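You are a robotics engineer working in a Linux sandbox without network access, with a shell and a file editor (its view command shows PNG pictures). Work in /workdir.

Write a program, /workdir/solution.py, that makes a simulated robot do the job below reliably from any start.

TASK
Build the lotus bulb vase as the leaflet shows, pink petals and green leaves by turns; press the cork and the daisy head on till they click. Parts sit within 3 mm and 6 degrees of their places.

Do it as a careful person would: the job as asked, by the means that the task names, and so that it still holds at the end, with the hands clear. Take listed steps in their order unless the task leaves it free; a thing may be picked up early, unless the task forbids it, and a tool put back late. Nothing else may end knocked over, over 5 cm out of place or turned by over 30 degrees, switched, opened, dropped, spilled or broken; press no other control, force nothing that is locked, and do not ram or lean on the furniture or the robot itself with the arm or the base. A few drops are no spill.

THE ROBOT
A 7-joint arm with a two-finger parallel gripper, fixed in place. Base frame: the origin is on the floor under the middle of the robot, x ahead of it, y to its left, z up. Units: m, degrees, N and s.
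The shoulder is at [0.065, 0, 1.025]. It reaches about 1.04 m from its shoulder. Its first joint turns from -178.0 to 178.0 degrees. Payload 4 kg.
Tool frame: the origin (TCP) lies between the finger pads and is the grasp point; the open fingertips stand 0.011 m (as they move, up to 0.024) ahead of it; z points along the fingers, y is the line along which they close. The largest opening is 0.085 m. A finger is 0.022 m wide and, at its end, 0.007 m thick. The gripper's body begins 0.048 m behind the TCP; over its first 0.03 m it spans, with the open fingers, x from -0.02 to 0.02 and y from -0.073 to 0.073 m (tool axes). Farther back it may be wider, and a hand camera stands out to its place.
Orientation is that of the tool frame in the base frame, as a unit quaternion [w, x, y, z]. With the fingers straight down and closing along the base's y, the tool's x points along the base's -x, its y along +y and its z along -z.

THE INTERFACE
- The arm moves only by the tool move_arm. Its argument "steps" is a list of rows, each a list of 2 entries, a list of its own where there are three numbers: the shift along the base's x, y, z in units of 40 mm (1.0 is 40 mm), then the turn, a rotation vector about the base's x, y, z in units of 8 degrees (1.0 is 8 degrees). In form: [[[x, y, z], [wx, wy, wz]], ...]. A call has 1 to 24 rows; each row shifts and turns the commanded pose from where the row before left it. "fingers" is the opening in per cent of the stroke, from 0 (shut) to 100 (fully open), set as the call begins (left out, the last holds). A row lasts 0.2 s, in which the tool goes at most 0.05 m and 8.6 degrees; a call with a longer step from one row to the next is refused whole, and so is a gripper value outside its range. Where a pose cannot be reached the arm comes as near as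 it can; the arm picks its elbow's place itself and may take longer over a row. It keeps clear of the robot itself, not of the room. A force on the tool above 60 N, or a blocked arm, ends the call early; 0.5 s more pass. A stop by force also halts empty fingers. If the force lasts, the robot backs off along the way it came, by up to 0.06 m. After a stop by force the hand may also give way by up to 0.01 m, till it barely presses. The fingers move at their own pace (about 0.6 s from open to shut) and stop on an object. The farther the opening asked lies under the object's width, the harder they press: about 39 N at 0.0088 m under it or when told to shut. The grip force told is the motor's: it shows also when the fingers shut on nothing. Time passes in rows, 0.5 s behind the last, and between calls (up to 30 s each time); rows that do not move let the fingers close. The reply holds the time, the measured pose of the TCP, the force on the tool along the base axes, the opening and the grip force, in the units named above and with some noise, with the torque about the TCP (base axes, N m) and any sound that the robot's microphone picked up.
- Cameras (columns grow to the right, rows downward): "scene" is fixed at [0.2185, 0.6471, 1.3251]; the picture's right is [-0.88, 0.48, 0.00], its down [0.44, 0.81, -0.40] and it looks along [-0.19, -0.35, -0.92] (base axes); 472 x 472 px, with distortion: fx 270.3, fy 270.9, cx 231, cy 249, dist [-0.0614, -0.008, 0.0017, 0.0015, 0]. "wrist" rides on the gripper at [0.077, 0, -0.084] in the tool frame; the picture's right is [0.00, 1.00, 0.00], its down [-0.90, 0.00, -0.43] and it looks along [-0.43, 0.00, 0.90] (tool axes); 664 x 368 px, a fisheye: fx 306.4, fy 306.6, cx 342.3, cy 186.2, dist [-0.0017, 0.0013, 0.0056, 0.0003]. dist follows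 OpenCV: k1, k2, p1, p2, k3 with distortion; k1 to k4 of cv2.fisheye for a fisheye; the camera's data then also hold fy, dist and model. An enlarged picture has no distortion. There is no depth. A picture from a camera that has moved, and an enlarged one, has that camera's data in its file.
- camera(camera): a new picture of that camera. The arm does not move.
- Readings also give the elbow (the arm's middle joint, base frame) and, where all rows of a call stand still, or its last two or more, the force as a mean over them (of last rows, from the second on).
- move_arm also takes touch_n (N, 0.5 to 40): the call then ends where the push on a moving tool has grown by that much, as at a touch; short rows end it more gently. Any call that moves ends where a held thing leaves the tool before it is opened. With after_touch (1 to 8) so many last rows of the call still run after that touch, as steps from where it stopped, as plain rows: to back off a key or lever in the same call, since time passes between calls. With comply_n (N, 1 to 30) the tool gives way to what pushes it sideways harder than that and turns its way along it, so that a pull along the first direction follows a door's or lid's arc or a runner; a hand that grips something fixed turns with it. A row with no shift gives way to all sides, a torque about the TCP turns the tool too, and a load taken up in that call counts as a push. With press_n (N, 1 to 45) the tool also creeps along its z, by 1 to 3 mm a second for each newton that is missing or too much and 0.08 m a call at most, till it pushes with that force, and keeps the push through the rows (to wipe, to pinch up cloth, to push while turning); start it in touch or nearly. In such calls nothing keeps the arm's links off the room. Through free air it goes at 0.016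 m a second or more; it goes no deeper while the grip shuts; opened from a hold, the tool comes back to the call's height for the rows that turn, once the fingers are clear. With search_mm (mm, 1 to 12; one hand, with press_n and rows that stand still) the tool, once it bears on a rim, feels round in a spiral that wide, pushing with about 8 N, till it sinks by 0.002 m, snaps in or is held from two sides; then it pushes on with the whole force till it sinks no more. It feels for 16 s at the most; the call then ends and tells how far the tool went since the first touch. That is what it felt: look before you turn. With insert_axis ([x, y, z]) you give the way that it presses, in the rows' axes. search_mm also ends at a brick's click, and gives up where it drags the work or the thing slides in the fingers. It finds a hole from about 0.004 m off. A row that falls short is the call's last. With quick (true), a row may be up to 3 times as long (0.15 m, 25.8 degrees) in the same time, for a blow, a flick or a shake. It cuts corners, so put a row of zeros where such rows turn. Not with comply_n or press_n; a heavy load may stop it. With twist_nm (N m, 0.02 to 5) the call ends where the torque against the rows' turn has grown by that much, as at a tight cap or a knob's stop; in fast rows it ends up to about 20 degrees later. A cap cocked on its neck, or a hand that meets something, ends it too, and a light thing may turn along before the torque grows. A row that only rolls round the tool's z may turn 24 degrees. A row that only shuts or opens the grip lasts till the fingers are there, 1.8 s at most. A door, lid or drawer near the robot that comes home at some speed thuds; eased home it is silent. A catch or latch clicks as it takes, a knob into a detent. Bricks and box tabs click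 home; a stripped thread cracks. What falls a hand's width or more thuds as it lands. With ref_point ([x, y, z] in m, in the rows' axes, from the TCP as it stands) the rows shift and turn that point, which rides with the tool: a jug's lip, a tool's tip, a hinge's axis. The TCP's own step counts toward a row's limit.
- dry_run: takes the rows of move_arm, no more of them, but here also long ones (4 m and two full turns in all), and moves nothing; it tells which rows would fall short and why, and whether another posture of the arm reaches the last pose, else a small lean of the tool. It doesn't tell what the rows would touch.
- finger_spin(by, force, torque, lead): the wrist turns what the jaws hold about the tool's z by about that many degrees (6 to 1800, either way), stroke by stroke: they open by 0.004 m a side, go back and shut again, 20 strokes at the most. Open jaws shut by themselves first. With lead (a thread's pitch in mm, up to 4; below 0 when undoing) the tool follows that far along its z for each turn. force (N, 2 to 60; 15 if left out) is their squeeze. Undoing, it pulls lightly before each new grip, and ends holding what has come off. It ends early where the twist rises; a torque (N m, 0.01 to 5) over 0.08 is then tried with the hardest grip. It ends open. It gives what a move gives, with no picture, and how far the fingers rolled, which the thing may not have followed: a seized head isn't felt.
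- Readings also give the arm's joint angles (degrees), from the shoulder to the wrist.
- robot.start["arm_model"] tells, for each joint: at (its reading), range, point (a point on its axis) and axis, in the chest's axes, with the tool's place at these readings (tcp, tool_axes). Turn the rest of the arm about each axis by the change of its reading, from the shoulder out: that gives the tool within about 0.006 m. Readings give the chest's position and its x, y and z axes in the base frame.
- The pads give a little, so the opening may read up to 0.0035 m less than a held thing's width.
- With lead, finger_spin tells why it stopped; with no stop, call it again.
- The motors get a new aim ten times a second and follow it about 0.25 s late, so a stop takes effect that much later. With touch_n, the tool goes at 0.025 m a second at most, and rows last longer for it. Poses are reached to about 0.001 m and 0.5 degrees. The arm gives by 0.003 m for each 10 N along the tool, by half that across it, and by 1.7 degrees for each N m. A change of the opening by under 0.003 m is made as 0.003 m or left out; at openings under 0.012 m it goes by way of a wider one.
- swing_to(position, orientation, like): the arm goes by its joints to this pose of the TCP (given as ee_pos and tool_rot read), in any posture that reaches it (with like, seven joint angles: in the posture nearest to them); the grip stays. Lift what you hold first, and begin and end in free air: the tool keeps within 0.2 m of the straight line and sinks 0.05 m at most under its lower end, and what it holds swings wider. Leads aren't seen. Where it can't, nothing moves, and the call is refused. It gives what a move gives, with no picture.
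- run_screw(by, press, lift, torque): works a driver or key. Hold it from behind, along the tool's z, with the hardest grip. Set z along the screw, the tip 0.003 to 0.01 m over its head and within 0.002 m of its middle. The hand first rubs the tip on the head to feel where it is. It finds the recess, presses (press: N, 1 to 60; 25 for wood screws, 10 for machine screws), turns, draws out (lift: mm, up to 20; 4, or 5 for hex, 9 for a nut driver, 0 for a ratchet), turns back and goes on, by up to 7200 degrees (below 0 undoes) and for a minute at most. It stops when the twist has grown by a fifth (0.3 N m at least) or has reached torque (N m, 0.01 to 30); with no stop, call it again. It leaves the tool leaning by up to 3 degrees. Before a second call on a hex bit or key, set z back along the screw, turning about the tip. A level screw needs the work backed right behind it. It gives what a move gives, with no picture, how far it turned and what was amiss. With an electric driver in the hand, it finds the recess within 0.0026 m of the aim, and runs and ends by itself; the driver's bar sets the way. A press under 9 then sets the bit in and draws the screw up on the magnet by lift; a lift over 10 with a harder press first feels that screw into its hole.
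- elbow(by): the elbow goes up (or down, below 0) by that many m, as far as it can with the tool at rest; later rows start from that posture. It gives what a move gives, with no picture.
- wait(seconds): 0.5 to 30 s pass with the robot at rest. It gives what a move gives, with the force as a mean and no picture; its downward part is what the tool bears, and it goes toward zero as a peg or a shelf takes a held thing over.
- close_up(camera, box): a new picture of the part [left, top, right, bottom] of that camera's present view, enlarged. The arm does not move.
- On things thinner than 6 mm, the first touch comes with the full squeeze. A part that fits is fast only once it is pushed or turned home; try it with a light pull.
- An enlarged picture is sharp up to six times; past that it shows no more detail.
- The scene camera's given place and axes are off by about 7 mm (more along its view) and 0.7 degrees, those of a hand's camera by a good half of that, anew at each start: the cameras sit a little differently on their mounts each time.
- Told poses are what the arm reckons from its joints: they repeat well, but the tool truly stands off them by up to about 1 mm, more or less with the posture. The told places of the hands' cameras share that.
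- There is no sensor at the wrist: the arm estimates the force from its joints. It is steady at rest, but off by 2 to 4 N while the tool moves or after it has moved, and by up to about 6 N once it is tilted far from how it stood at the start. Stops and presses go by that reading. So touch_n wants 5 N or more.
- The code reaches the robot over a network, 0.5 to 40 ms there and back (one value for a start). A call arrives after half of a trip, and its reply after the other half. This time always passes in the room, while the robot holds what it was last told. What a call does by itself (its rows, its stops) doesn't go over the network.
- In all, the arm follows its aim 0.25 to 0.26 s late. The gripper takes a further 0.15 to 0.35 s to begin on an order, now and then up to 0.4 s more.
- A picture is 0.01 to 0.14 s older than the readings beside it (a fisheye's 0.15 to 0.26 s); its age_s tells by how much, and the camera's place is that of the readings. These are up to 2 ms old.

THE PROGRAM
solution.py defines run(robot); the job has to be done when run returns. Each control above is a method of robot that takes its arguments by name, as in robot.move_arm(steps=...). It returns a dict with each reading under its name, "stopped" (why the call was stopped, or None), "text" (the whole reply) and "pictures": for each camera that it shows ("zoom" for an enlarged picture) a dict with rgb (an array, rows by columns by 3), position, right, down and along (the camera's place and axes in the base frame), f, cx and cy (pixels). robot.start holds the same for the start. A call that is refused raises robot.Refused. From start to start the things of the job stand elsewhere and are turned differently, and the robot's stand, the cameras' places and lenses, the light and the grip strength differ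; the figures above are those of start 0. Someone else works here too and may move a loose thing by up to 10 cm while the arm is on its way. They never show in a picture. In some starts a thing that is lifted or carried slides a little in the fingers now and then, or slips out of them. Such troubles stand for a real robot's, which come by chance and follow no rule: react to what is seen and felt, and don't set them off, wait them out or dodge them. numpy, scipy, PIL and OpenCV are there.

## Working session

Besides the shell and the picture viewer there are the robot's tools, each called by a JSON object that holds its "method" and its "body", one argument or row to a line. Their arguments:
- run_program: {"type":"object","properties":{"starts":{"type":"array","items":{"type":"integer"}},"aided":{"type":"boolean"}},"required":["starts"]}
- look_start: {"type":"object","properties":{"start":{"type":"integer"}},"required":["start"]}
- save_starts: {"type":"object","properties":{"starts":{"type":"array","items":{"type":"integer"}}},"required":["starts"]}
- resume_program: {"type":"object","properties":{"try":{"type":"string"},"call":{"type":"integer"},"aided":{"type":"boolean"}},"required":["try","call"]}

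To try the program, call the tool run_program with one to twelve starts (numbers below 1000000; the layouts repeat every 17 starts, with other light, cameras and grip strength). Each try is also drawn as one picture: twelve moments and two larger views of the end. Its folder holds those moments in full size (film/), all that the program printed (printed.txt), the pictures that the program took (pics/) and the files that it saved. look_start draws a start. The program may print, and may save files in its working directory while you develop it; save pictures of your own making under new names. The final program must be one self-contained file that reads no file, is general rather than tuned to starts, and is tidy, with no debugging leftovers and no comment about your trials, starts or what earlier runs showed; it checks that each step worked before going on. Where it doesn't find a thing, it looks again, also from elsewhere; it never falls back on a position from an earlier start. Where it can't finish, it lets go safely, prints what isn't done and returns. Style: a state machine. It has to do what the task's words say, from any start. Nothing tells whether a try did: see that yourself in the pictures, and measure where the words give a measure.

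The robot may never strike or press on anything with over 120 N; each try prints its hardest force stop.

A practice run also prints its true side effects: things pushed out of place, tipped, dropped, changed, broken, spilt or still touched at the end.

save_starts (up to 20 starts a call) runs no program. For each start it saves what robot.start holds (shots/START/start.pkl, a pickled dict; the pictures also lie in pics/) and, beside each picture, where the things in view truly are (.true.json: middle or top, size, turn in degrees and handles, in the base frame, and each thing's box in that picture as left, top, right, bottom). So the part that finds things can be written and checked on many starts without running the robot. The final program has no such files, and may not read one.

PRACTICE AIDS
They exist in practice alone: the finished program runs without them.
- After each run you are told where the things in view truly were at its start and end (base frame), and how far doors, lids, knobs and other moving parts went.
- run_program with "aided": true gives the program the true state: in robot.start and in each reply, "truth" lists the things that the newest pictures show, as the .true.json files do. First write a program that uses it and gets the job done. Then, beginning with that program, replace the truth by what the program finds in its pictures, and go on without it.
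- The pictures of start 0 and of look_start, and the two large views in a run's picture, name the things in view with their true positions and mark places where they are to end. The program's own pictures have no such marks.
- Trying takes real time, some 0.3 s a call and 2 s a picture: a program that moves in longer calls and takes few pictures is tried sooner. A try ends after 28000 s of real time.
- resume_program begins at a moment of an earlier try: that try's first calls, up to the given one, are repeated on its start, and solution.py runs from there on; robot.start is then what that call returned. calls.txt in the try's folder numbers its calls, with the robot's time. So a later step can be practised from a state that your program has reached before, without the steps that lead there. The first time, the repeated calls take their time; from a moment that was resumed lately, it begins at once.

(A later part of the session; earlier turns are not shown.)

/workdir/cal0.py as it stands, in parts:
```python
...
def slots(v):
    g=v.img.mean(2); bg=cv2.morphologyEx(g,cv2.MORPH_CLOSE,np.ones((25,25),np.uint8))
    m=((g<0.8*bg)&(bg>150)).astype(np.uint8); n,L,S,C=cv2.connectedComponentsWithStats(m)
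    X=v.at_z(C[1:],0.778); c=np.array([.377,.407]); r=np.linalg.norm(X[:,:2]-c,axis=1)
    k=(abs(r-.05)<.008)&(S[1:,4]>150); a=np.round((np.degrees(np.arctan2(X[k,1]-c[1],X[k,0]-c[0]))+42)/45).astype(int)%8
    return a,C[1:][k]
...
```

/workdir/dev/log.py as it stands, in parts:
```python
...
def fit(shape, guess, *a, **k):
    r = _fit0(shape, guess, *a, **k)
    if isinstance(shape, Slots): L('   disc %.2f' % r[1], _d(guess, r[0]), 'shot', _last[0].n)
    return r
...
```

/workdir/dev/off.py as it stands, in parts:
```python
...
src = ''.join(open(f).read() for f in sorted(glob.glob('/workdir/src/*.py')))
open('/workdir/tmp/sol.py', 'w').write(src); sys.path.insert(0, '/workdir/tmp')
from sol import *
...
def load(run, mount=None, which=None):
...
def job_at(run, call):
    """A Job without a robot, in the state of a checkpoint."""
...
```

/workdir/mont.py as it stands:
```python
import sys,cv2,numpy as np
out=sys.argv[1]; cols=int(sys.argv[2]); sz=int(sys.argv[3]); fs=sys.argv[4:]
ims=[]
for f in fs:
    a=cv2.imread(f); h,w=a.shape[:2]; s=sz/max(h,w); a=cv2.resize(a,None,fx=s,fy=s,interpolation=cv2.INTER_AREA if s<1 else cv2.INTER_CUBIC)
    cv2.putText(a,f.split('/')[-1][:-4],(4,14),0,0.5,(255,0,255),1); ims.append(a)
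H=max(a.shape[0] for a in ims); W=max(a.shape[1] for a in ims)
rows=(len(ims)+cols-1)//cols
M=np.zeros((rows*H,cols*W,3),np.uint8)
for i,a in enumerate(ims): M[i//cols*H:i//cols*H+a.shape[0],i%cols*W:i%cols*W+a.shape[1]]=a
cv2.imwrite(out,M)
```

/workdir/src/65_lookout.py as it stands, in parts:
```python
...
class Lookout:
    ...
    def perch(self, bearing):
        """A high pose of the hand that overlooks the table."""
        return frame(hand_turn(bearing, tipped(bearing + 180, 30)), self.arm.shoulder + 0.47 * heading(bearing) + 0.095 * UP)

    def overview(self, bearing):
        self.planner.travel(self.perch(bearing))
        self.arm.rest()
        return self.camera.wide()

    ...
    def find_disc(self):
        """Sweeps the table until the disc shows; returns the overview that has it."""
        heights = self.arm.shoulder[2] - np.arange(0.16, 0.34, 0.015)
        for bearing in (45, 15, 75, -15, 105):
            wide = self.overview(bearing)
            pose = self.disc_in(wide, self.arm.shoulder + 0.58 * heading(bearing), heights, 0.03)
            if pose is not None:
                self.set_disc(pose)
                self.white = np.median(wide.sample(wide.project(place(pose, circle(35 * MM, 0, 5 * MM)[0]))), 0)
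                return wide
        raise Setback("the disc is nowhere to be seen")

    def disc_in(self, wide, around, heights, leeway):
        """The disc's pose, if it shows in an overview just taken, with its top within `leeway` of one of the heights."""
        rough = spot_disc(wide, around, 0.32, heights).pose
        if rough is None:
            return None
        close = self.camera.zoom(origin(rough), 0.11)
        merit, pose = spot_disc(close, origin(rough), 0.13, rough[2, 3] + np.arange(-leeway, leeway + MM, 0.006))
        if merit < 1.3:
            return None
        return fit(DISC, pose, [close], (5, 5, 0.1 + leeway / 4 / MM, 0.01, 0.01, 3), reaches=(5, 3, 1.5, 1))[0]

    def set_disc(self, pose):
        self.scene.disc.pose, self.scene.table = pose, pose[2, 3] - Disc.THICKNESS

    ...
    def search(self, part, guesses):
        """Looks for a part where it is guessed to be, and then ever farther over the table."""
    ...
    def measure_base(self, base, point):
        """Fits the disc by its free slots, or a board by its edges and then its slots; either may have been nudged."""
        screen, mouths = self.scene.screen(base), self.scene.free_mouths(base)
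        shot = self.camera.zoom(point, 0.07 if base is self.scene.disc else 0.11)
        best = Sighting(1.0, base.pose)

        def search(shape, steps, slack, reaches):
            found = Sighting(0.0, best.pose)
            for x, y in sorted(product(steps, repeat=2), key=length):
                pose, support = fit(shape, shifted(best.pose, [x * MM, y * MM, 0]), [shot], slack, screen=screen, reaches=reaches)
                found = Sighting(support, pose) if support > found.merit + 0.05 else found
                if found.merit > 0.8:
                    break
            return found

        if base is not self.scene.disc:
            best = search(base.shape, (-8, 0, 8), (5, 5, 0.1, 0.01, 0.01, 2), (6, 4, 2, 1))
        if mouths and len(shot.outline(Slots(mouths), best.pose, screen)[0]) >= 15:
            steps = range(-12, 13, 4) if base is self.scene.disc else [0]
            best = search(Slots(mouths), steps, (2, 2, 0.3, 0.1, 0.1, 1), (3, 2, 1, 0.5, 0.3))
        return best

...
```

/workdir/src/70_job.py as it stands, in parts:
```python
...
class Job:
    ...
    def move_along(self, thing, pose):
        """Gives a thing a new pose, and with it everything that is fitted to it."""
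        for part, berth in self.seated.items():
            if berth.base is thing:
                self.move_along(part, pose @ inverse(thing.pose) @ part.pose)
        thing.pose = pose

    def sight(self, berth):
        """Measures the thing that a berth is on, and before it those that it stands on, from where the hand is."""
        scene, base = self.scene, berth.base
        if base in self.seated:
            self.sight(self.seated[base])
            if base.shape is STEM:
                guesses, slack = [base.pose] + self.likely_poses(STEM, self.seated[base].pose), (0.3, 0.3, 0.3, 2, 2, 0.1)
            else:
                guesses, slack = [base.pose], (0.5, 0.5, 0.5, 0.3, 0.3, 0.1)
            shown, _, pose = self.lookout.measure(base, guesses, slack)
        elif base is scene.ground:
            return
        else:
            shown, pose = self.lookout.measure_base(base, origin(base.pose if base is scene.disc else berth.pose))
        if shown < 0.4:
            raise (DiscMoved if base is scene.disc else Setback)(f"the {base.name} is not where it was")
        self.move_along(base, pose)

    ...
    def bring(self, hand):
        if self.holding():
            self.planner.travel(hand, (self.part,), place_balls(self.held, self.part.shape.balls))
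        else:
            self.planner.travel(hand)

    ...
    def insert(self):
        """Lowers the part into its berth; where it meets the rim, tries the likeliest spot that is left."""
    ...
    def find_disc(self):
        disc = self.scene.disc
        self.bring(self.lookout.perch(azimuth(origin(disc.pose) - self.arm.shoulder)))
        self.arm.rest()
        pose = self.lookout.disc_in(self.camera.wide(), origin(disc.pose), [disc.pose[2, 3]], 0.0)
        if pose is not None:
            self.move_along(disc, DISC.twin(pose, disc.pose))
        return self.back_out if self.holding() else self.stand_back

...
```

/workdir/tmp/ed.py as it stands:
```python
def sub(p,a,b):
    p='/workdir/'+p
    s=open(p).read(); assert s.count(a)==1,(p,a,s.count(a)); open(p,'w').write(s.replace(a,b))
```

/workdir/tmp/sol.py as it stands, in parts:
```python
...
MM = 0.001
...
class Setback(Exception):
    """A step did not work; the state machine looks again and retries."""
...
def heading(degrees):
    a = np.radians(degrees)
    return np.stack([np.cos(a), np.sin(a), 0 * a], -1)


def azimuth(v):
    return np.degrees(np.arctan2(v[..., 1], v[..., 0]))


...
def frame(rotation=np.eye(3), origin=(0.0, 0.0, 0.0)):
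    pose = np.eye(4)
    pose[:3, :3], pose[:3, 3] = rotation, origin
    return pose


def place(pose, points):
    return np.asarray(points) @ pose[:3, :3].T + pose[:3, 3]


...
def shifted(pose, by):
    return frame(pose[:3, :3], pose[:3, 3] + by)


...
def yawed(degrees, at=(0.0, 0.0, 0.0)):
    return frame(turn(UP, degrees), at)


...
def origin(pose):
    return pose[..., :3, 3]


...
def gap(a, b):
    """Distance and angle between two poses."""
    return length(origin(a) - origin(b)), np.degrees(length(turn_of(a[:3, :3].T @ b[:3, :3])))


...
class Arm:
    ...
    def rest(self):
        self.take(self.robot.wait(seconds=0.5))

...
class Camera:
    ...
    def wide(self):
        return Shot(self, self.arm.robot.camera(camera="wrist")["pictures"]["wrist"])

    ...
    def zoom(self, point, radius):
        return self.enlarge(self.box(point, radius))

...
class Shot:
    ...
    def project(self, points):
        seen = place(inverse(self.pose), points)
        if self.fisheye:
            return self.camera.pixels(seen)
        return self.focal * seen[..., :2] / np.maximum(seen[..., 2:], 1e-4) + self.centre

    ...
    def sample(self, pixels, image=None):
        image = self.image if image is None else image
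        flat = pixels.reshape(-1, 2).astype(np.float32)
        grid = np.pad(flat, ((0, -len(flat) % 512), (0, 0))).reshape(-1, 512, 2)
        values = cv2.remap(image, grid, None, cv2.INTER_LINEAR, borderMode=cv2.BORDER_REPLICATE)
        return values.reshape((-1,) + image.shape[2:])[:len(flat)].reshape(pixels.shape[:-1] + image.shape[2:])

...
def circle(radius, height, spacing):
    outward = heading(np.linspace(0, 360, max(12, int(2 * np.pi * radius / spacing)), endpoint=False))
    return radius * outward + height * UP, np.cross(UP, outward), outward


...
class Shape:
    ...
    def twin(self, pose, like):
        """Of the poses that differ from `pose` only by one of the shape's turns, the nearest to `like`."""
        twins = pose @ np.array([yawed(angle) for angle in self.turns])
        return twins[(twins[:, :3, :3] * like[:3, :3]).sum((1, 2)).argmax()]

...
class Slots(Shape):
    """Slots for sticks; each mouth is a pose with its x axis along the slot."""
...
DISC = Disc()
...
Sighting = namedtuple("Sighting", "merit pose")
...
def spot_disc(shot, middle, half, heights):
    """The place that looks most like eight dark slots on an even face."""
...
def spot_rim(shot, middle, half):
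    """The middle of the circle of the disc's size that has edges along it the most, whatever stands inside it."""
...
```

```bash
cd /workdir; cat > tmp/e1.py <<'E'
import sys; sys.path.insert(0,'/workdir/tmp')
from ed import sub
sub('src/65_lookout.py','''        def search(shape, steps, slack, reaches):
            found = Sighting(0.0, best.pose)
            for x, y in sorted(product(steps, repeat=2), key=length):
                pose, support = fit(shape, shifted(best.pose, [x * MM, y * MM, 0]), [shot], slack, screen=screen, reaches=reaches)
''','''        def search(shape, steps, turns, slack, reaches):
            found = Sighting(0.0, best.pose)
            guesses = [shifted(best.pose, [x * MM, y * MM, 0]) for x, y in sorted(product(steps, repeat=2), key=length)]
            for guess in guesses + [best.pose @ yawed(angle) for angle in turns]:
                pose, support = fit(shape, guess, [shot], slack, screen=screen, reaches=reaches)
''')
sub('src/65_lookout.py','''            best = search(base.shape, (-8, 0, 8), (5, 5, 0.1, 0.01, 0.01, 2), (6, 4, 2, 1))''','''            best = search(base.shape, (-8, 0, 8), (), (5, 5, 0.1, 0.01, 0.01, 2), (6, 4, 2, 1))''')
sub('src/65_lookout.py','''            steps = range(-12, 13, 4) if base is self.scene.disc else [0]
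            best = search(Slots(mouths), steps, (2, 2, 0.3, 0.1, 0.1, 1), (3, 2, 1, 0.5, 0.3))''','''            steps, turns = (range(-12, 13, 4), range(-20, 21, 4)) if base is self.scene.disc else ([0], ())
            best = search(Slots(mouths), steps, turns, (2, 2, 0.3, 0.1, 0.1, 1), (3, 2, 1, 0.5, 0.3))''')
sub('src/70_job.py','''        disc = self.scene.disc
        self.bring(self.lookout.perch(azimuth(origin(disc.pose) - self.arm.shoulder)))
        self.arm.rest()
        pose = self.lookout.disc_in(self.camera.wide(), origin(disc.pose), [disc.pose[2, 3]], 0.0)
        if pose is not None:
            self.move_along(disc, DISC.twin(pose, disc.pose))
        return''','''        """Finds the shoved disc from above: by its rim, and then by its free slots."""
        disc = self.scene.disc
        self.bring(self.lookout.perch(azimuth(origin(disc.pose) - self.arm.shoulder)))
        self.arm.rest()
        self.move_along(disc, frame(disc.pose[:3, :3], spot_rim(self.camera.wide(), origin(disc.pose), 0.2)))
        shown, pose = self.lookout.measure_base(disc, origin(disc.pose))
        if shown > 0.4:
            self.move_along(disc, pose)
        return''')
sub('src/70_job.py','''            raise (DiscMoved if base is scene.disc else Setback)(f"the {base.name} is not where it was")''','''            raise (Setback if base in scene.boards else DiscMoved)(f"the {base.name} is not where it was")''')
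sub('src/65_lookout.py','''            wide = self.overview(bearing)
            pose = self.disc_in(wide, self.arm.shoulder + 0.58 * heading(bearing), heights, 0.03)
            if pose is not None:
                self.set_disc(pose)
                self.white = np.median(wide.sample(wide.project(place(pose, circle(35 * MM, 0, 5 * MM)[0]))), 0)
                return wide
        raise Setback("the disc is nowhere to be seen")

    def disc_in(self, wide, around, heights, leeway):
        """The disc's pose, if it shows in an overview just taken, with its top within `leeway` of one of the heights."""
        rough = spot_disc(wide, around, 0.32, heights).pose
        if rough is None:
            return None
        close = self.camera.zoom(origin(rough), 0.11)
        merit, pose = spot_disc(close, origin(rough), 0.13, rough[2, 3] + np.arange(-leeway, leeway + MM, 0.006))
        if merit < 1.3:
            return None
        return fit(DISC, pose, [close], (5, 5, 0.1 + leeway / 4 / MM, 0.01, 0.01, 3), reaches=(5, 3, 1.5, 1))[0]
''','''            wide = self.overview(bearing)
            rough = spot_disc(wide, self.arm.shoulder + 0.58 * heading(bearing), 0.32, heights).pose
            if rough is None:
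                continue
            close = self.camera.zoom(origin(rough), 0.11)
            merit, pose = spot_disc(close, origin(rough), 0.13, rough[2, 3] + np.arange(-0.03, 0.031, 0.006))
            if merit > 1.3:
                pose = fit(DISC, pose, [close], (5, 5, 7.6, 0.01, 0.01, 3), reaches=(5, 3, 1.5, 1))[0]
                self.set_disc(pose)
                self.white = np.median(wide.sample(wide.project(place(pose, circle(35 * MM, 0, 5 * MM)[0]))), 0)
                return wide
        raise Setback("the disc is nowhere to be seen")
''')
E
python3 tmp/e1.py; cat > tmp/h.py <<'E'
import sys; sys.path.insert(0,'/workdir/dev')
from off import *
run='/workdir/runs/042_start56'
job=job_at(run,505); sh=load(run,which=[72,73]); disc=job.scene.disc
job.camera.zoom=lambda *a: sh[73]
for yaw in (0,9,-17):
    p0=disc.pose
    job.move_along(disc, frame((disc.pose@yawed(yaw))[:3,:3], spot_rim(sh[72], origin(disc.pose), .2)))
    r=job.lookout.measure_base(disc,origin(disc.pose)); print(r.merit, (origin(r.pose)-origin(p0))*1000, gap(r.pose,p0))
    job.move_along(disc,p0)
E
python3 tmp/h.py; ./build.sh dev/hooks.py dev/log.py
```

```text
1.0 [-8.29 -6.7   0.06] (np.float64(0.010665054534533742), np.float64(0.15297373602295208))
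1.0 [-8.29 -6.71  0.06] (np.float64(0.010666014075657915), np.float64(0.14910580225351563))
1.0 [-8.29 -6.7   0.06] (np.float64(0.010664665701822389), np.float64(0.1608462191666177))
```

{"method": "run_program", "body": {
  "starts": [62,63,64,65,66,67]
}}

```text
start 62: the program ran to its end; ended at 739 s after 470 calls; force stops 0; side effects: none; picture: runs/045_start62/film.png
truly, at the start (base frame, m): slotted lotus disc middle [0.491, 0.338, 0.774], turned -47.0 degrees; pink craft stick petal middle [0.219, 0.482, 0.812], turned 44.0 degrees; green craft stick leaf middle [0.288, 0.412, 0.801], turned 44.0 degrees; pink craft stick petal middle [0.311, 0.502, 0.812], turned 44.0 degrees; green craft stick leaf middle [0.253, 0.448, 0.801], turned 44.0 degrees; pink craft stick petal middle [0.324, 0.374, 0.812], turned 44.0 degrees; green craft stick leaf middle [0.275, 0.539, 0.801], turned 44.0 degrees; pink craft stick petal middle [0.381, 0.43, 0.812], turned 44.0 degrees; green craft stick leaf middle [0.345, 0.467, 0.801], turned 44.0 degrees; large pearl ring middle [0.523, 0.121, 0.779], turned -45.0 degrees; dabbed bulb middle [0.602, 0.191, 0.825], turned -45.0 degrees; small pearl ring middle [0.572, 0.071, 0.778], turned -45.0 degrees; flower stem middle [0.661, 0.152, 0.807], turned -45.0 degrees; cork middle [0.673, 0.051, 0.779], turned -107.0 degrees; daisy head middle [0.701, 0.203, 0.771], turned -134.0 degrees; trimmings board middle [0.601, 0.106, 0.77], turned -45.0 degrees
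truly, at the end (base frame, m): slotted lotus disc middle [0.491, 0.338, 0.774], turned -47.0 degrees; pink craft stick petal middle [0.537, 0.381, 0.807], turned -47.0 degrees; green craft stick leaf middle [0.433, 0.34, 0.797], turned -92.0 degrees; pink craft stick petal middle [0.534, 0.292, 0.807], turned -137.0 degrees; green craft stick leaf middle [0.55, 0.336, 0.797], turned 88.0 degrees; pink craft stick petal middle [0.448, 0.384, 0.807], turned 43.0 degrees; green craft stick leaf middle [0.493, 0.396, 0.797], turned -2.0 degrees; pink craft stick petal middle [0.445, 0.295, 0.807], turned -47.0 degrees; green craft stick leaf middle [0.489, 0.28, 0.797], turned 178.0 degrees; large pearl ring middle [0.49, 0.338, 0.784], turned -40.0 degrees; dabbed bulb middle [0.492, 0.338, 0.833], turned -32.0 degrees; small pearl ring middle [0.492, 0.338, 0.857], turned -56.0 degrees; flower stem middle [0.491, 0.338, 0.921], turned -32.0 degrees; cork middle [0.492, 0.338, 0.889], turned -115.0 degrees; daisy head middle [0.491, 0.339, 0.963], turned -107.0 degrees; petal board middle [0.299, 0.457, 0.769], turned -46.0 degrees
The vase is built.
calls 470 shots 109 cpu 69

start 63: the program ran to its end; ended at 870 s after 526 calls; force stops 0; side effects: none; picture: runs/045_start63/film.png
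truly, at the start (base frame, m): slotted lotus disc middle [0.467, 0.298, 0.774], turned 137.0 degrees; pink craft stick petal middle [0.181, 0.47, 0.812], turned 46.0 degrees; green craft stick leaf middle [0.252, 0.401, 0.801], turned 46.0 degrees; pink craft stick petal middle [0.273, 0.492, 0.812], turned 46.0 degrees; green craft stick leaf middle [0.216, 0.436, 0.801], turned 46.0 degrees; pink craft stick petal middle [0.289, 0.365, 0.812], turned 46.0 degrees; green craft stick leaf middle [0.236, 0.529, 0.801], turned 46.0 degrees; pink craft stick petal middle [0.345, 0.422, 0.812], turned 46.0 degrees; green craft stick leaf middle [0.307, 0.459, 0.801], turned 46.0 degrees; large pearl ring middle [0.524, 0.105, 0.779], turned -42.0 degrees; dabbed bulb middle [0.598, 0.179, 0.825], turned -42.0 degrees; small pearl ring middle [0.576, 0.058, 0.778], turned -42.0 degrees; flower stem middle [0.66, 0.144, 0.807], turned -42.0 degrees; cork middle [0.669, 0.204, 0.779], turned 31.0 degrees; daisy head middle [0.423, 0.103, 0.771], turned -7.0 degrees; trimmings board middle [0.603, 0.095, 0.77], turned -42.0 degrees
truly, at the end (base frame, m): slotted lotus disc middle [0.467, 0.298, 0.774], turned 137.0 degrees; pink craft stick petal middle [0.424, 0.252, 0.807], turned 137.0 degrees; green craft stick leaf middle [0.526, 0.3, 0.797], turned 92.0 degrees; pink craft stick petal middle [0.421, 0.341, 0.807], turned 47.0 degrees; green craft stick leaf middle [0.409, 0.296, 0.797], turned 92.0 degrees; pink craft stick petal middle [0.51, 0.344, 0.807], turned -43.0 degrees; green craft stick leaf middle [0.469, 0.24, 0.797], turned -178.0 degrees; pink craft stick petal middle [0.513, 0.255, 0.807], turned -133.0 degrees; green craft stick leaf middle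 [0.465, 0.356, 0.797], turned 2.0 degrees; large pearl ring middle [0.467, 0.297, 0.784], turned -36.0 degrees; dabbed bulb middle [0.467, 0.298, 0.833], turned -26.0 degrees; small pearl ring middle [0.467, 0.298, 0.857], turned -58.0 degrees; flower stem middle [0.467, 0.298, 0.921], turned -25.0 degrees; cork middle [0.467, 0.298, 0.889], turned 95.0 degrees; daisy head middle [0.466, 0.298, 0.963], turned -72.0 degrees; lotus leaflet middle [0.575, 0.581, 0.893], turned -43.0 degrees
The vase is built.
calls 526 shots 113 cpu 78

start 64: the program ran to its end; ended at 1527 s after 1020 calls; force stops 0; side effects: none; picture: runs/045_start64/film.png
truly, at the start (base frame, m): slotted lotus disc middle [0.461, 0.425, 0.774], turned -53.0 degrees; pink craft stick petal middle [0.202, 0.586, 0.812], turned 48.0 degrees; green craft stick leaf middle [0.274, 0.52, 0.801], turned 48.0 degrees; pink craft stick petal middle [0.293, 0.612, 0.812], turned 48.0 degrees; green craft stick leaf middle [0.237, 0.554, 0.801], turned 48.0 degrees; pink craft stick petal middle [0.313, 0.485, 0.812], turned 48.0 degrees; green craft stick leaf middle [0.254, 0.647, 0.801], turned 48.0 degrees; pink craft stick petal middle [0.367, 0.544, 0.812], turned 48.0 degrees; green craft stick leaf middle [0.328, 0.579, 0.801], turned 48.0 degrees; large pearl ring middle [0.53, 0.269, 0.779], turned -45.0 degrees; dabbed bulb middle [0.784, 0.419, 0.786], turned -65.0 degrees; small pearl ring middle [0.58, 0.219, 0.778], turned -45.0 degrees; flower stem middle [0.668, 0.301, 0.807], turned -45.0 degrees; cork middle [0.771, 0.233, 0.772], turned -125.0 degrees; daisy head middle [0.498, 0.182, 0.779], turned -120.0 degrees; trimmings board middle [0.608, 0.255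, 0.77], turned -45.0 degrees
truly, at the end (base frame, m): slotted lotus disc middle [0.46, 0.425, 0.774], turned -53.0 degrees; pink craft stick petal middle [0.51, 0.463, 0.807], turned -53.0 degrees; green craft stick leaf middle [0.452, 0.367, 0.797], turned -8.0 degrees; pink craft stick petal middle [0.422, 0.475, 0.807], turned 37.0 degrees; green craft stick leaf middle [0.469, 0.483, 0.797], turned -8.0 degrees; pink craft stick petal middle [0.498, 0.375, 0.807], turned 37.0 degrees; green craft stick leaf middle [0.518, 0.417, 0.797], turned 82.0 degrees; pink craft stick petal middle [0.41, 0.387, 0.807], turned -53.0 degrees; green craft stick leaf middle [0.402, 0.433, 0.797], turned 82.0 degrees; large pearl ring middle [0.46, 0.424, 0.784], turned -15.0 degrees; dabbed bulb middle [0.459, 0.425, 0.833], turned -19.0 degrees; small pearl ring middle [0.459, 0.425, 0.857], turned -7.0 degrees; flower stem middle [0.46, 0.424, 0.921], turned -28.0 degrees; cork middle [0.459, 0.425, 0.889], turned -75.0 degrees; daisy head middle [0.461, 0.423, 0.963], turned -98.0 degrees; petal board middle [0.283, 0.566, 0.769], turned -42.0 degrees
truly, parts that move: tweezers arm turns from 0 (shut) to 4 (open) degrees: -0 at the start, -0 to -0 on the way, -0 at the end
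194 Setback: the bulb is not where it was
207 Setback: the bulb is not where it was
219 Setback: the bulb is not where it was
250 Setback: the bulb is not where it was
263 Setback: the bulb is not where it was
275 Setback: the bulb is not where it was
The vase is built.
calls 1020 shots 158 cpu 99

start 65: the program ran to its end; ended at 880 s after 536 calls; force stops 0; side effects: none; picture: runs/045_start65/film.png
truly, at the start (base frame, m): slotted lotus disc middle [0.392, 0.357, 0.774], turned -38.0 degrees; pink craft stick petal middle [0.143, 0.573, 0.812], turned 46.0 degrees; green craft stick leaf middle [0.213, 0.505, 0.801], turned 46.0 degrees; pink craft stick petal middle [0.235, 0.595, 0.812], turned 46.0 degrees; green craft stick leaf middle [0.177, 0.54, 0.801], turned 46.0 degrees; pink craft stick petal middle [0.25, 0.468, 0.812], turned 46.0 degrees; green craft stick leaf middle [0.197, 0.632, 0.801], turned 46.0 degrees; pink craft stick petal middle [0.306, 0.526, 0.812], turned 46.0 degrees; green craft stick leaf middle [0.269, 0.562, 0.801], turned 46.0 degrees; large pearl ring middle [0.453, 0.2, 0.779], turned -45.0 degrees; dabbed bulb middle [0.682, 0.366, 0.786], turned -53.0 degrees; small pearl ring middle [0.502, 0.15, 0.778], turned -45.0 degrees; flower stem middle [0.591, 0.231, 0.807], turned -45.0 degrees; cork middle [0.38, 0.168, 0.779], turned -129.0 degrees; daisy head middle [0.488, 0.032, 0.771], turned 159.0 degrees; petal board middle [0.223, 0.551, 0.769], turned -44.0 degrees
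truly, at the end (base frame, m): slotted lotus disc middle [0.392, 0.357, 0.774], turned -38.0 degrees; pink craft stick petal middle [0.352, 0.308, 0.807], turned -38.0 degrees; green craft stick leaf middle [0.385, 0.415, 0.797], turned 7.0 degrees; pink craft stick petal middle [0.441, 0.318, 0.807], turned 52.0 degrees; green craft stick leaf middle [0.45, 0.364, 0.797], turned 97.0 degrees; pink craft stick petal middle [0.431, 0.406, 0.807], turned -38.0 degrees; green craft stick leaf middle [0.334, 0.35, 0.797], turned 97.0 degrees; pink craft stick petal middle [0.343, 0.397, 0.807], turned 52.0 degrees; green craft stick leaf middle [0.399, 0.299, 0.797], turned -173.0 degrees; dabbed bulb middle [0.391, 0.357, 0.833], turned 39.0 degrees; small pearl ring middle [0.391, 0.357, 0.857], turned -75.0 degrees; flower stem middle [0.391, 0.357, 0.921], turned -24.0 degrees; cork middle [0.391, 0.357, 0.889], turned -93.0 degrees; daisy head middle [0.391, 0.357, 0.963], turned -158.0 degrees; lotus leaflet middle [0.545, 0.6, 0.893], turned -46.0 degrees; trimmings board middle [0.531, 0.186, 0.77], turned -45.0 degrees
The vase is built.
calls 536 shots 112 cpu 71

start 66: the program ran to its end; ended at 1543 s after 882 calls; force stops 0; side effects: lotus stem on the floor; picture: runs/045_start66/film.png
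truly, at the start (base frame, m): slotted lotus disc middle [0.558, 0.383, 0.774], turned -38.0 degrees; pink craft stick petal middle [0.285, 0.574, 0.812], turned 44.0 degrees; green craft stick leaf middle [0.353, 0.504, 0.801], turned 44.0 degrees; pink craft stick petal middle [0.377, 0.594, 0.812], turned 44.0 degrees; green craft stick leaf middle [0.318, 0.54, 0.801], turned 44.0 degrees; pink craft stick petal middle [0.389, 0.466, 0.812], turned 44.0 degrees; green craft stick leaf middle [0.341, 0.631, 0.801], turned 44.0 degrees; pink craft stick petal middle [0.446, 0.522, 0.812], turned 44.0 degrees; green craft stick leaf middle [0.41, 0.559, 0.801], turned 44.0 degrees; large pearl ring middle [0.631, 0.221, 0.779], turned -43.0 degrees; dabbed bulb middle [0.705, 0.294, 0.825], turned -43.0 degrees; small pearl ring middle [0.682, 0.173, 0.778], turned -43.0 degrees; cork middle [0.638, 0.103, 0.779], turned -123.0 degrees; daisy head middle [0.761, 0.155, 0.779], turned -43.0 degrees; trimmings board middle [0.709, 0.21, 0.77], turned -43.0 degrees
truly, at the end (base frame, m): slotted lotus disc middle [0.558, 0.383, 0.774], turned -38.0 degrees; pink craft stick petal middle [0.597, 0.433, 0.807], turned 142.0 degrees; green craft stick leaf middle [0.501, 0.376, 0.797], turned 97.0 degrees; pink craft stick petal middle [0.519, 0.334, 0.807], turned 142.0 degrees; green craft stick leaf middle [0.551, 0.441, 0.797], turned 7.0 degrees; pink craft stick petal middle [0.509, 0.422, 0.807], turned 52.0 degrees; green craft stick leaf middle [0.616, 0.39, 0.797], turned -83.0 degrees; pink craft stick petal middle [0.608, 0.344, 0.807], turned 52.0 degrees; green craft stick leaf middle [0.566, 0.325, 0.797], turned 7.0 degrees; large pearl ring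 middle [0.559, 0.383, 0.784], turned 30.0 degrees; dabbed bulb middle [0.558, 0.383, 0.833], turned 10.0 degrees; small pearl ring middle [0.558, 0.383, 0.857], turned 23.0 degrees; cork middle [0.558, 0.383, 0.889], turned -93.0 degrees; daisy head middle [0.76, 0.155, 0.779], turned -42.0 degrees; petal board middle [0.364, 0.549, 0.769], turned -46.0 degrees
426 Setback: the leaf does not sit as it should
449 Setback: the hand did not get where it should (stopped in row 6: the held thing left the tool; the commanded pose is now the measured one)
473 Setback: there is no way to move the stem
503 Setback: there is no way to move the stem
544 Setback: the bulb is not where it was
556 Setback: the bulb is not where it was
569 Setback: the bulb is not where it was
604 Setback: the bulb is not where it was
616 Setback: the bulb is not where it was
629 Setback: the bulb is not where it was
663 Setback: the bulb is not where it was
678 Setback: the bulb is not where it was
687 Setback: the hand did not get where it should (no way there)
715 Setback: the bulb is not where it was
729 Setback: the bulb is not where it was
741 Setback: the bulb is not where it was
766 Setback: the fingers missed the stem
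800 Setback: the bulb is not where it was
813 Setback: the bulb is not where it was
826 Setback: the bulb is not where it was
859 Setback: the bulb is not where it was
872 Setback: the bulb is not where it was
879 Setback: the hand did not get where it should (stopped in row 15: the held thing left the tool; the commanded pose is now the measured one)
Not done: stem, daisy.
calls 882 shots 226 cpu 255

start 67: the program ran to its end; ended at 1190 s after 717 calls; force stops 0; side effects: none; picture: runs/045_start67/film.png
truly, at the start (base frame, m): slotted lotus disc middle [0.505, 0.337, 0.774], turned -150.0 degrees; pink craft stick petal middle [0.178, 0.487, 0.812], turned 42.0 degrees; green craft stick leaf middle [0.244, 0.414, 0.801], turned 42.0 degrees; pink craft stick petal middle [0.271, 0.503, 0.812], turned 42.0 degrees; green craft stick leaf middle [0.21, 0.451, 0.801], turned 42.0 degrees; pink craft stick petal middle [0.279, 0.375, 0.812], turned 42.0 degrees; green craft stick leaf middle [0.236, 0.542, 0.801], turned 42.0 degrees; pink craft stick petal middle [0.338, 0.429, 0.812], turned 42.0 degrees; green craft stick leaf middle [0.303, 0.468, 0.801], turned 42.0 degrees; large pearl ring middle [0.528, 0.118, 0.779], turned -43.0 degrees; dabbed bulb middle [0.747, 0.305, 0.786], turned 137.0 degrees; small pearl ring middle [0.579, 0.07, 0.778], turned -43.0 degrees; flower stem middle [0.664, 0.155, 0.807], turned -43.0 degrees; cork middle [0.522, 0.03, 0.779], turned 31.0 degrees; daisy head middle [0.452, 0.092, 0.779], turned -134.0 degrees; trimmings board middle [0.606, 0.106, 0.77], turned -43.0 degrees
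truly, at the end (base frame, m): slotted lotus disc middle [0.505, 0.337, 0.774], turned -150.0 degrees; pink craft stick petal middle [0.451, 0.305, 0.807], turned -60.0 degrees; green craft stick leaf middle [0.49, 0.28, 0.797], turned -15.0 degrees; pink craft stick petal middle [0.473, 0.391, 0.807], turned 30.0 degrees; green craft stick leaf middle [0.561, 0.322, 0.797], turned -105.0 degrees; pink craft stick petal middle [0.536, 0.282, 0.807], turned 30.0 degrees; green craft stick leaf middle [0.519, 0.393, 0.797], turned -15.0 degrees; pink craft stick petal middle [0.559, 0.368, 0.807], turned -60.0 degrees; green craft stick leaf middle [0.448, 0.352, 0.797], turned 75.0 degrees; large pearl ring middle [0.504, 0.337, 0.784], turned -38.0 degrees; dabbed bulb middle [0.505, 0.336, 0.833], turned 72.0 degrees; small pearl ring middle [0.505, 0.336, 0.857], turned -24.0 degrees; flower stem middle [0.506, 0.337, 0.921], turned -26.0 degrees; cork middle [0.505, 0.336, 0.889], turned 67.0 degrees; daisy head middle [0.507, 0.337, 0.963], turned -105.0 degrees; lotus leaflet middle [0.624, 0.557, 0.893], turned -45.0 degrees
399 Setback: the hand did not get where it should (stopped in row 9: the held thing left the tool; the commanded pose is now the measured one)
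433 Setback: the hand did not get where it should (stopped in row 13: the held thing left the tool; the commanded pose is now the measured one)
467 Setback: the fingers missed the leaf
503 Setback: the hand did not get where it should (stopped in row 9: the held thing left the tool; the commanded pose is now the measured one)
584 Setback: the leaf does not sit as it should
The vase is built.
calls 717 shots 148 cpu 94
```

```bash
cd /workdir; grep -n -E "^(RECOVER|CARRY|GRASP|APPROACH|FIND|BACK|LOCATE|PUT|DRAG)|measure|plan|study|confirm" runs/045_start64/log.txt | sed -n '/CARRY small/,$p' | cut -c1-170 | head -50; python3 story.py 045_start66 045_start64 045_start67
```

```text
126:CARRY small ring #157 cpu 38
127:   measure small ring 0.69/0.75 [ 0.15 -0.14  0.03] mm [-0.5 -0.2 -0.5] deg shot 33
129:   measure bulb 0.68/0.51 [-0.54 -0.11  0.14] mm [ 0.  -0.2 -0. ] deg shot 35
142:   measure bulb 0.77/0.46 [ 0.14 -0.02 -0.22] mm [-0.1 -0.2 -0. ] deg shot 37
143:   measure small ring 0.60/0.58 [0.28 0.52 1.92] mm [0.3 0.3 0.2] deg shot 38
146:APPROACH cork #175 cpu 41
147:   plan w27 cost 1.78 lean 15->60 roll -46->135 final ('bulb', 0) [-16.6   0.   25.6] pitch 60 open 41 cpu 42
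148:   confirm cork True 0.90/0.96 [771.2 232.7 772.9] tilt 67.0 moved [ 0.3 -0.7 -0. ] shot 39
149:GRASP cork #180 cpu 42
153:CARRY cork #185 cpu 42
154:   measure cork 0.94/0.78 [ 0.45 -0.1   0.53] mm [-0.  -0.3 -0.2] deg shot 41
156:   measure bulb 0.12/0.67 [-0.04  0.17  0.02] mm [-0. -0.  0.] deg shot 43
157:RECOVER cork #194 cpu 44 the bulb is not where it was
159:FIND_DISC cork #194 cpu 44
161:BACK_OUT cork #198 cpu 44
162:   plan w27 cost 0.00 lean -1->59 roll -140->-140 final ('bulb', 0) [-16.2  -4.2  25. ] pitch 60 open 27 cpu 44
163:CARRY cork #199 cpu 44
164:   measure cork 0.93/0.79 [-0.04 -0.05 -0.08] mm [-0.3  0.1  0.2] deg shot 47
166:   measure bulb 0.10/0.17 [0.06 0.04 0.01] mm [-0.  0.  0.] deg shot 49
167:RECOVER cork #207 cpu 45 the bulb is not where it was
169:FIND_DISC cork #207 cpu 45
171:BACK_OUT cork #211 cpu 45
172:   plan w27 cost 0.00 lean -1->59 roll -134->-134 final ('bulb', 0) [-16.2  -4.3  25. ] pitch 60 open 27 cpu 46
173:CARRY cork #212 cpu 46
174:   measure cork 0.93/0.81 [ 0.03 -0.05 -0.04] mm [-0.1 -0.1  0. ] deg shot 53
176:   measure bulb 0.12/0.67 [ 0.12 -0.02  0.02] mm [ 0.  0. -0.] deg shot 55
177:RECOVER cork #219 cpu 46 the bulb is not where it was
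179:FIND_DISC cork #219 cpu 46
181:BACK_OUT cork #223 cpu 46
182:   plan w27 cost 0.00 lean -1->15 roll 4->4 final ('table', None) [-16.2  -4.3  25. ] pitch 60 open 27 cpu 51
183:CARRY cork #224 cpu 51
184:   measure cork 0.74/0.77 [-0.02 -0.05 -0.08] mm [-0.3 -0.   0.2] deg shot 59
189:APPROACH cork #233 cpu 52
190:   plan w27 cost 2.16 lean 17->49 roll -15->-124 final ('bulb', 0) [-15.8   0.   29.3] pitch 50 open 41 cpu 52
191:   confirm cork True 0.92/0.79 [629.9 178.8 780.9] tilt 67.0 moved [-0.   0.3 -0. ] shot 60
192:GRASP cork #237 cpu 53
196:CARRY cork #242 cpu 53
197:   measure cork 0.85/0.84 [ 0.21 -0.25  0.29] mm [-0.2  0.1 -0.1] deg shot 62
199:   measure bulb 0.17/1.00 [ 0.27 -0.06  0.02] mm [ 0.   0.1 -0. ] deg shot 64
200:RECOVER cork #250 cpu 54 the bulb is not where it was
202:FIND_DISC cork #250 cpu 54
204:BACK_OUT cork #254 cpu 54
205:   plan w27 cost 0.00 lean -1->50 roll 135->135 final ('bulb', 0) [-16.1   0.1  28.4] pitch 50 open 27 cpu 55
206:CARRY cork #255 cpu 55
207:   measure cork 0.94/0.82 [0.01 0.02 0.02] mm [ 0.1 -0.  -0. ] deg shot 68
209:   measure bulb 0.21/0.79 [-0.09  0.08  0.01] mm [-0. -0.  0.] deg shot 70
210:RECOVER cork #263 cpu 55 the bulb is not where it was
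212:FIND_DISC cork #263 cpu 55
214:BACK_OUT cork #267 cpu 56
215:   plan w27 cost 0.00 lean -1->50 roll 128->128 final ('bulb', 0) [-16.1   0.1  28.3] pitch 50 open 27 cpu 56
== 045_start66
large ring #47: p0/0>disc
bulb #76: p10/10>disc
small ring #99: p0/0>bulb
cork #130: p0/0>bulb PRESS
petal #183: p0/3>disc
petal #213: p5/2>disc
petal #238: p10/13>disc
petal #266: p20/17>disc
leaf #297: p10/10>disc
leaf #325: p10/11>disc
leaf #358: p10/11>disc
leaf #383: p30/31>disc !426 does not sit as it should; st 0.97/0.63 [615 389 796] t24
stem #439: p10/10>cork !449 SLIP; st 0.89/0.46 [653 253 775 ] t83 st 0.89/0.53 [654 253 774] t83
stem #473: !473 no way to move the stem; DRAG st 0.91/0.53 [653 253 774] t83 st 0.91/0.58 [654 253 774] t83
stem #503: !503 no way to move the stem; DRAG st 0.90/0.48 [661 245 774] t90
stem #522: p60/30>cork !544 is not where it was; FIND_DISC !556 is not where it was; FIND_DISC !569 is not where it was; FIND_DISC p60/23>cork !604 is not where it was; FIND_DISC !616 is not where it was; FIND_DISC !629 is not where it was; FIND_DISC p60/23>cork !663 is not where it was; FIND_DISC !678 is not where it was; FIND_DISC !687 hand did not get where it ; p60/23>cork !715 is not where it was; FIND_DISC !729 is not where it was; FIND_DISC !741 is not where it was; FIND_DISC p40/45>cork !766 fingers missed the stem; st 0.90/0.40 [324 451 776] t97
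stem #779: p60/35>cork !800 is not where it was; FIND_DISC !813 is not where it was; FIND_DISC !826 is not where it was; FIND_DISC p60/23>cork !859 is not where it was; FIND_DISC !872 is not where it was; FIND_DISC !879 SLIP; GIVE_UP
== 045_start64
large ring #46: p0/0>disc
bulb #69: p130/26>table p40/65>disc
small ring #146: p0/0>bulb
cork #175: p60/15>bulb !194 is not where it was; FIND_DISC !207 is not where it was; FIND_DISC !219 is not where it was; FIND_DISC p50/17>bulb !250 is not where it was; FIND_DISC !263 is not where it was; FIND_DISC !275 is not where it was; FIND_DISC p90/0>table p20/47>bulb PRESS
petal #372: p0/1>disc
petal #399: p0/3>disc
petal #430: p15/11>disc
petal #459: p15/17>disc
leaf #491: p10/10>disc
leaf #515: p10/9>disc
leaf #545: p5/4>disc
leaf #575: p10/11>disc
stem #605: p0/0>cork
daisy #632: p0/0>stem
== 045_start67
large ring #47: p0/0>disc
bulb #78: p110/6>table p40/65>disc
small ring #129: p0/0>bulb
cork #159: p0/0>bulb PRESS
petal #215: p0/2>disc
petal #248: p5/2>disc
petal #275: p10/13>disc
petal #300: p15/13>disc
leaf #331: p10/10>disc
leaf #360: p10/8>disc
leaf #388: p0/0>disc !399 SLIP; st 1.01/0.86 [276 378 777] t90 st 1.00/0.88 [276 378 777] t91
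leaf #422: p115/25>trimmings !433 SLIP; st 1.16/0.83 [382 283 760] t90 st 1.15/0.67 [382 283 760] t90
leaf #456: p65/25>petal !467 fingers missed the leaf; st 1.12/0.64 [364 342 761] t89 st 1.13/0.78 [364 342 760] t90
leaf #490: p65/25>petal !503 SLIP; st 1.06/0.83 [382 315 760] t90 st 1.05/0.93 [382 315 760] t90
leaf #526: p102/12>trimmings p30/60>disc !584 does not sit as it should; st 0.94/0.56 [560 322 794] t25
leaf #599: p5/6>disc
stem #631: p0/0>cork
daisy #658: p0/0>stem
```

```bash
cd /workdir; grep -n -E "measure bulb|measure cork|measure stem" runs/045_start66/log.txt | tail -32 | cut -c1-120 | head -14; python3 mont.py tmp/m.jpg 4 330 runs/045_start64/o043_bulb.jpg runs/045_start64/o049_bulb.jpg runs/045_start64/o064_bulb.jpg runs/045_start64/o070_bulb.jpg $(ls runs/045_start66/o*_bulb.jpg | tail -14 | head -4); grep -n -A45 "^class Sketch" src/55_finder.py; grep -n -A32 "def merits" src/55_finder.py
```

```text
479:   measure bulb 0.00/0.00 [0. 0. 0.] mm [ 0.  0. -0.] deg shot 126
486:   measure stem 0.75/0.81 [-0.19  0.05 -0.09] mm [0.  0.2 0. ] deg shot 130
502:   measure stem 0.65/0.72 [ 1.08 -0.06  0.58] mm [ 0.  -1.3 -0.1] deg shot 133
503:   measure bulb 0.00/0.00 [0. 0. 0.] mm [ 0.  0. -0.] deg shot 135
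510:   measure stem 0.64/0.75 [0.29 0.12 0.12] mm [ 0.1 -0.3  0. ] deg shot 139
511:   measure bulb 0.06/0.00 [0. 0. 0.] mm [ 0. -0. -0.] deg shot 141
518:   measure stem 0.66/0.78 [-0.1  -0.   -0.08] mm [ 0.1  0.1 -0.1] deg shot 145
519:   measure bulb 0.00/0.00 [0. 0. 0.] mm [0. 0. 0.] deg shot 147
526:   measure stem 0.72/0.80 [-0.21  0.12 -0.15] mm [0.1 0.2 0.1] deg shot 151
541:   measure stem 0.59/0.80 [ 1.35 -0.04  0.62] mm [ 0.  -1.6 -0.1] deg shot 154
542:   measure bulb 0.06/0.00 [0. 0. 0.] mm [ 0.  0. -0.] deg shot 156
549:   measure stem 0.62/0.77 [-0.18 -0.18 -0.1 ] mm [-0.2  0.2  0. ] deg shot 160
550:   measure bulb 0.00/0.00 [0. 0. 0.] mm [ 0.  0. -0.] deg shot 162
562:   measure stem 0.70/0.79 [-0.18  0.17 -0.13] mm [ 0.2  0.2 -0. ] deg shot 166
108:class Sketch:
109-    """A shot reduced to what the search for parts needs: colours, and the directions of its edges."""
110-    PIXELS_PER_METRE = 2000
111-
112-    def __init__(self, shot, scene, white, middle=None):
113-        self.shot, self.scene = shot, scene
114-        self.scale = shot.scale(shot.at_height(shot.size / 2, scene.table + 0.025) if middle is None else middle)
115-        self.shrink = min(1.0, self.PIXELS_PER_METRE / self.scale)
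116-        self.rgb = cv2.resize(shot.image, None, fx=self.shrink, fy=self.shrink, interpolation=cv2.INTER_AREA)
117-        dx, dy = (cv2.Sobel(np.log(self.rgb + 25), -1, *order) / 8 for order in ((1, 0), (0, 1)))
118-        tensor = np.stack([(dx * dx - dy * dy).sum(2), (2 * dx * dy).sum(2), (dx * dx + dy * dy).sum(2)], -1)
119-        self.grain = cv2.GaussianBlur(tensor[..., :2] / (tensor[..., 2:] + 0.002), (0, 0), 1.3)
120-        self.colour = lru_cache(None)(lambda colour: likeness(self.rgb, white, colour))
121-
122-    def read(self, image, pixels):
123-        return self.shot.sample((pixels + 0.5) * self.shrink - 0.5, image)
124-
125-    def seeds(self, shape):
126-        """Pixels round which the shape's first colour gathers, as a ring or as a patch."""
127-        inner, outer, share = shape.patch
128-        distance = length(np.moveaxis(np.mgrid[-75:76, -75:76], 0, -1)) / (self.shrink * self.scale * MM)
129-        colour = self.colour(shape.marks[0][0])
130-        gathered = Map.mean(colour, (distance >= inner) * (distance < outer) * (1 - 0.5 * (distance / outer) ** 2))
131-        if inner:
132-            gathered -= Map.mean(colour, distance < 0.5 * inner)
133-        spacing = int(2 * max(outer, 12) * MM * self.shrink * self.scale)
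134-        peaks = np.argwhere((gathered == ndimage.maximum_filter(gathered, spacing)) & (gathered > share))
135-        peaks = peaks[np.argsort(-gathered[tuple(peaks.T)])][:10]
136-        return (peaks[:, ::-1] + 0.5) / self.shrink - 0.5
137-
138-    def merits(self, shape, pose, floor, shifts=np.zeros((1, 2)), screen=None):
139-        """How well the shape's outline and colours match the picture, for each shift of it in pixels."""
140-        shot = self.shot
141-        eye = place(inverse(pose), shot.eye)
142-        points, tangents, _ = shape.outline(eye)
143-        points, tangents = place(pose, points), tangents @ pose[:3, :3].T
144-        some = np.nonzero(points[:, 2] > floor - MM)[0][::1 + len(points) // 80 * (len(shifts) > 1)]
145-        pixels = shot.project(points[some])
146-        shown = shot.sample(pixels, shot.unhidden())
147-        if screen is not None:
148-            shown = shown * ~screen(points[some], shot.eye)
149-        tx, ty = unit(shot.project(points[some] + 1e-4 * tangents[some]) - pixels).T
150-        expected = np.stack([ty * ty - tx * tx, -2 * tx * ty], 1) * shown[:, None]
151-        edges = np.einsum("spk,pk->s", self.read(self.grain, pixels + shifts[:, None]), expected)
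152-        colours = np.mean([self.read(self.colour(colour), shot.project(place(pose, marks)) + shifts[:, None]).mean(1)
153-                           for colour, marks in shape.marks_from(eye)], 0)
138:    def merits(self, shape, pose, floor, shifts=np.zeros((1, 2)), screen=None):
139-        """How well the shape's outline and colours match the picture, for each shift of it in pixels."""
140-        shot = self.shot
141-        eye = place(inverse(pose), shot.eye)
142-        points, tangents, _ = shape.outline(eye)
143-        points, tangents = place(pose, points), tangents @ pose[:3, :3].T
144-        some = np.nonzero(points[:, 2] > floor - MM)[0][::1 + len(points) // 80 * (len(shifts) > 1)]
145-        pixels = shot.project(points[some])
146-        shown = shot.sample(pixels, shot.unhidden())
147-        if screen is not None:
148-            shown = shown * ~screen(points[some], shot.eye)
149-        tx, ty = unit(shot.project(points[some] + 1e-4 * tangents[some]) - pixels).T
150-        expected = np.stack([ty * ty - tx * tx, -2 * tx * ty], 1) * shown[:, None]
151-        edges = np.einsum("spk,pk->s", self.read(self.grain, pixels + shifts[:, None]), expected)
152-        colours = np.mean([self.read(self.colour(colour), shot.project(place(pose, marks)) + shifts[:, None]).mean(1)
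153-                           for colour, marks in shape.marks_from(eye)], 0)
154-        return edges / max(shown.sum(), (0.85 if screen is None else 0.25) * len(shown), 1) + 0.3 * colours
155-
156-    def posed(self, shape, rotation, pixel, floor, sunk):
157-        """The shape resting at this level, with the middle of its first marks behind a pixel."""
158-        balls = place_balls(frame(rotation), shape.balls)
159-        middle = rotation @ shape.marks[0][1].mean(0)
160-        height = floor - sunk * MM - (balls[:, 2] - balls[:, 3]).min() + middle[2]
161-        return frame(rotation, self.shot.at_height(pixel, height) - middle)
162-
163-    def scan(self, shape, rest, pixel, yaws, reach):
164-        """The best merit, yaw and pixel for one way of resting."""
165-        tilt, twist, sunk = rest
166-        floor = self.scene.table + (Board.HOLDER if sunk else Board.THICKNESS) * MM
167-        spread = np.arange(-reach, reach + 0.1, 1.2) * MM * self.scale
168-        shifts, results = np.stack(np.meshgrid(spread, spread), -1).reshape(-1, 2), []
169-        for yaw in yaws:
170-            pose = self.posed(shape, resting(yaw, tilt, twist), pixel, floor, sunk)
```

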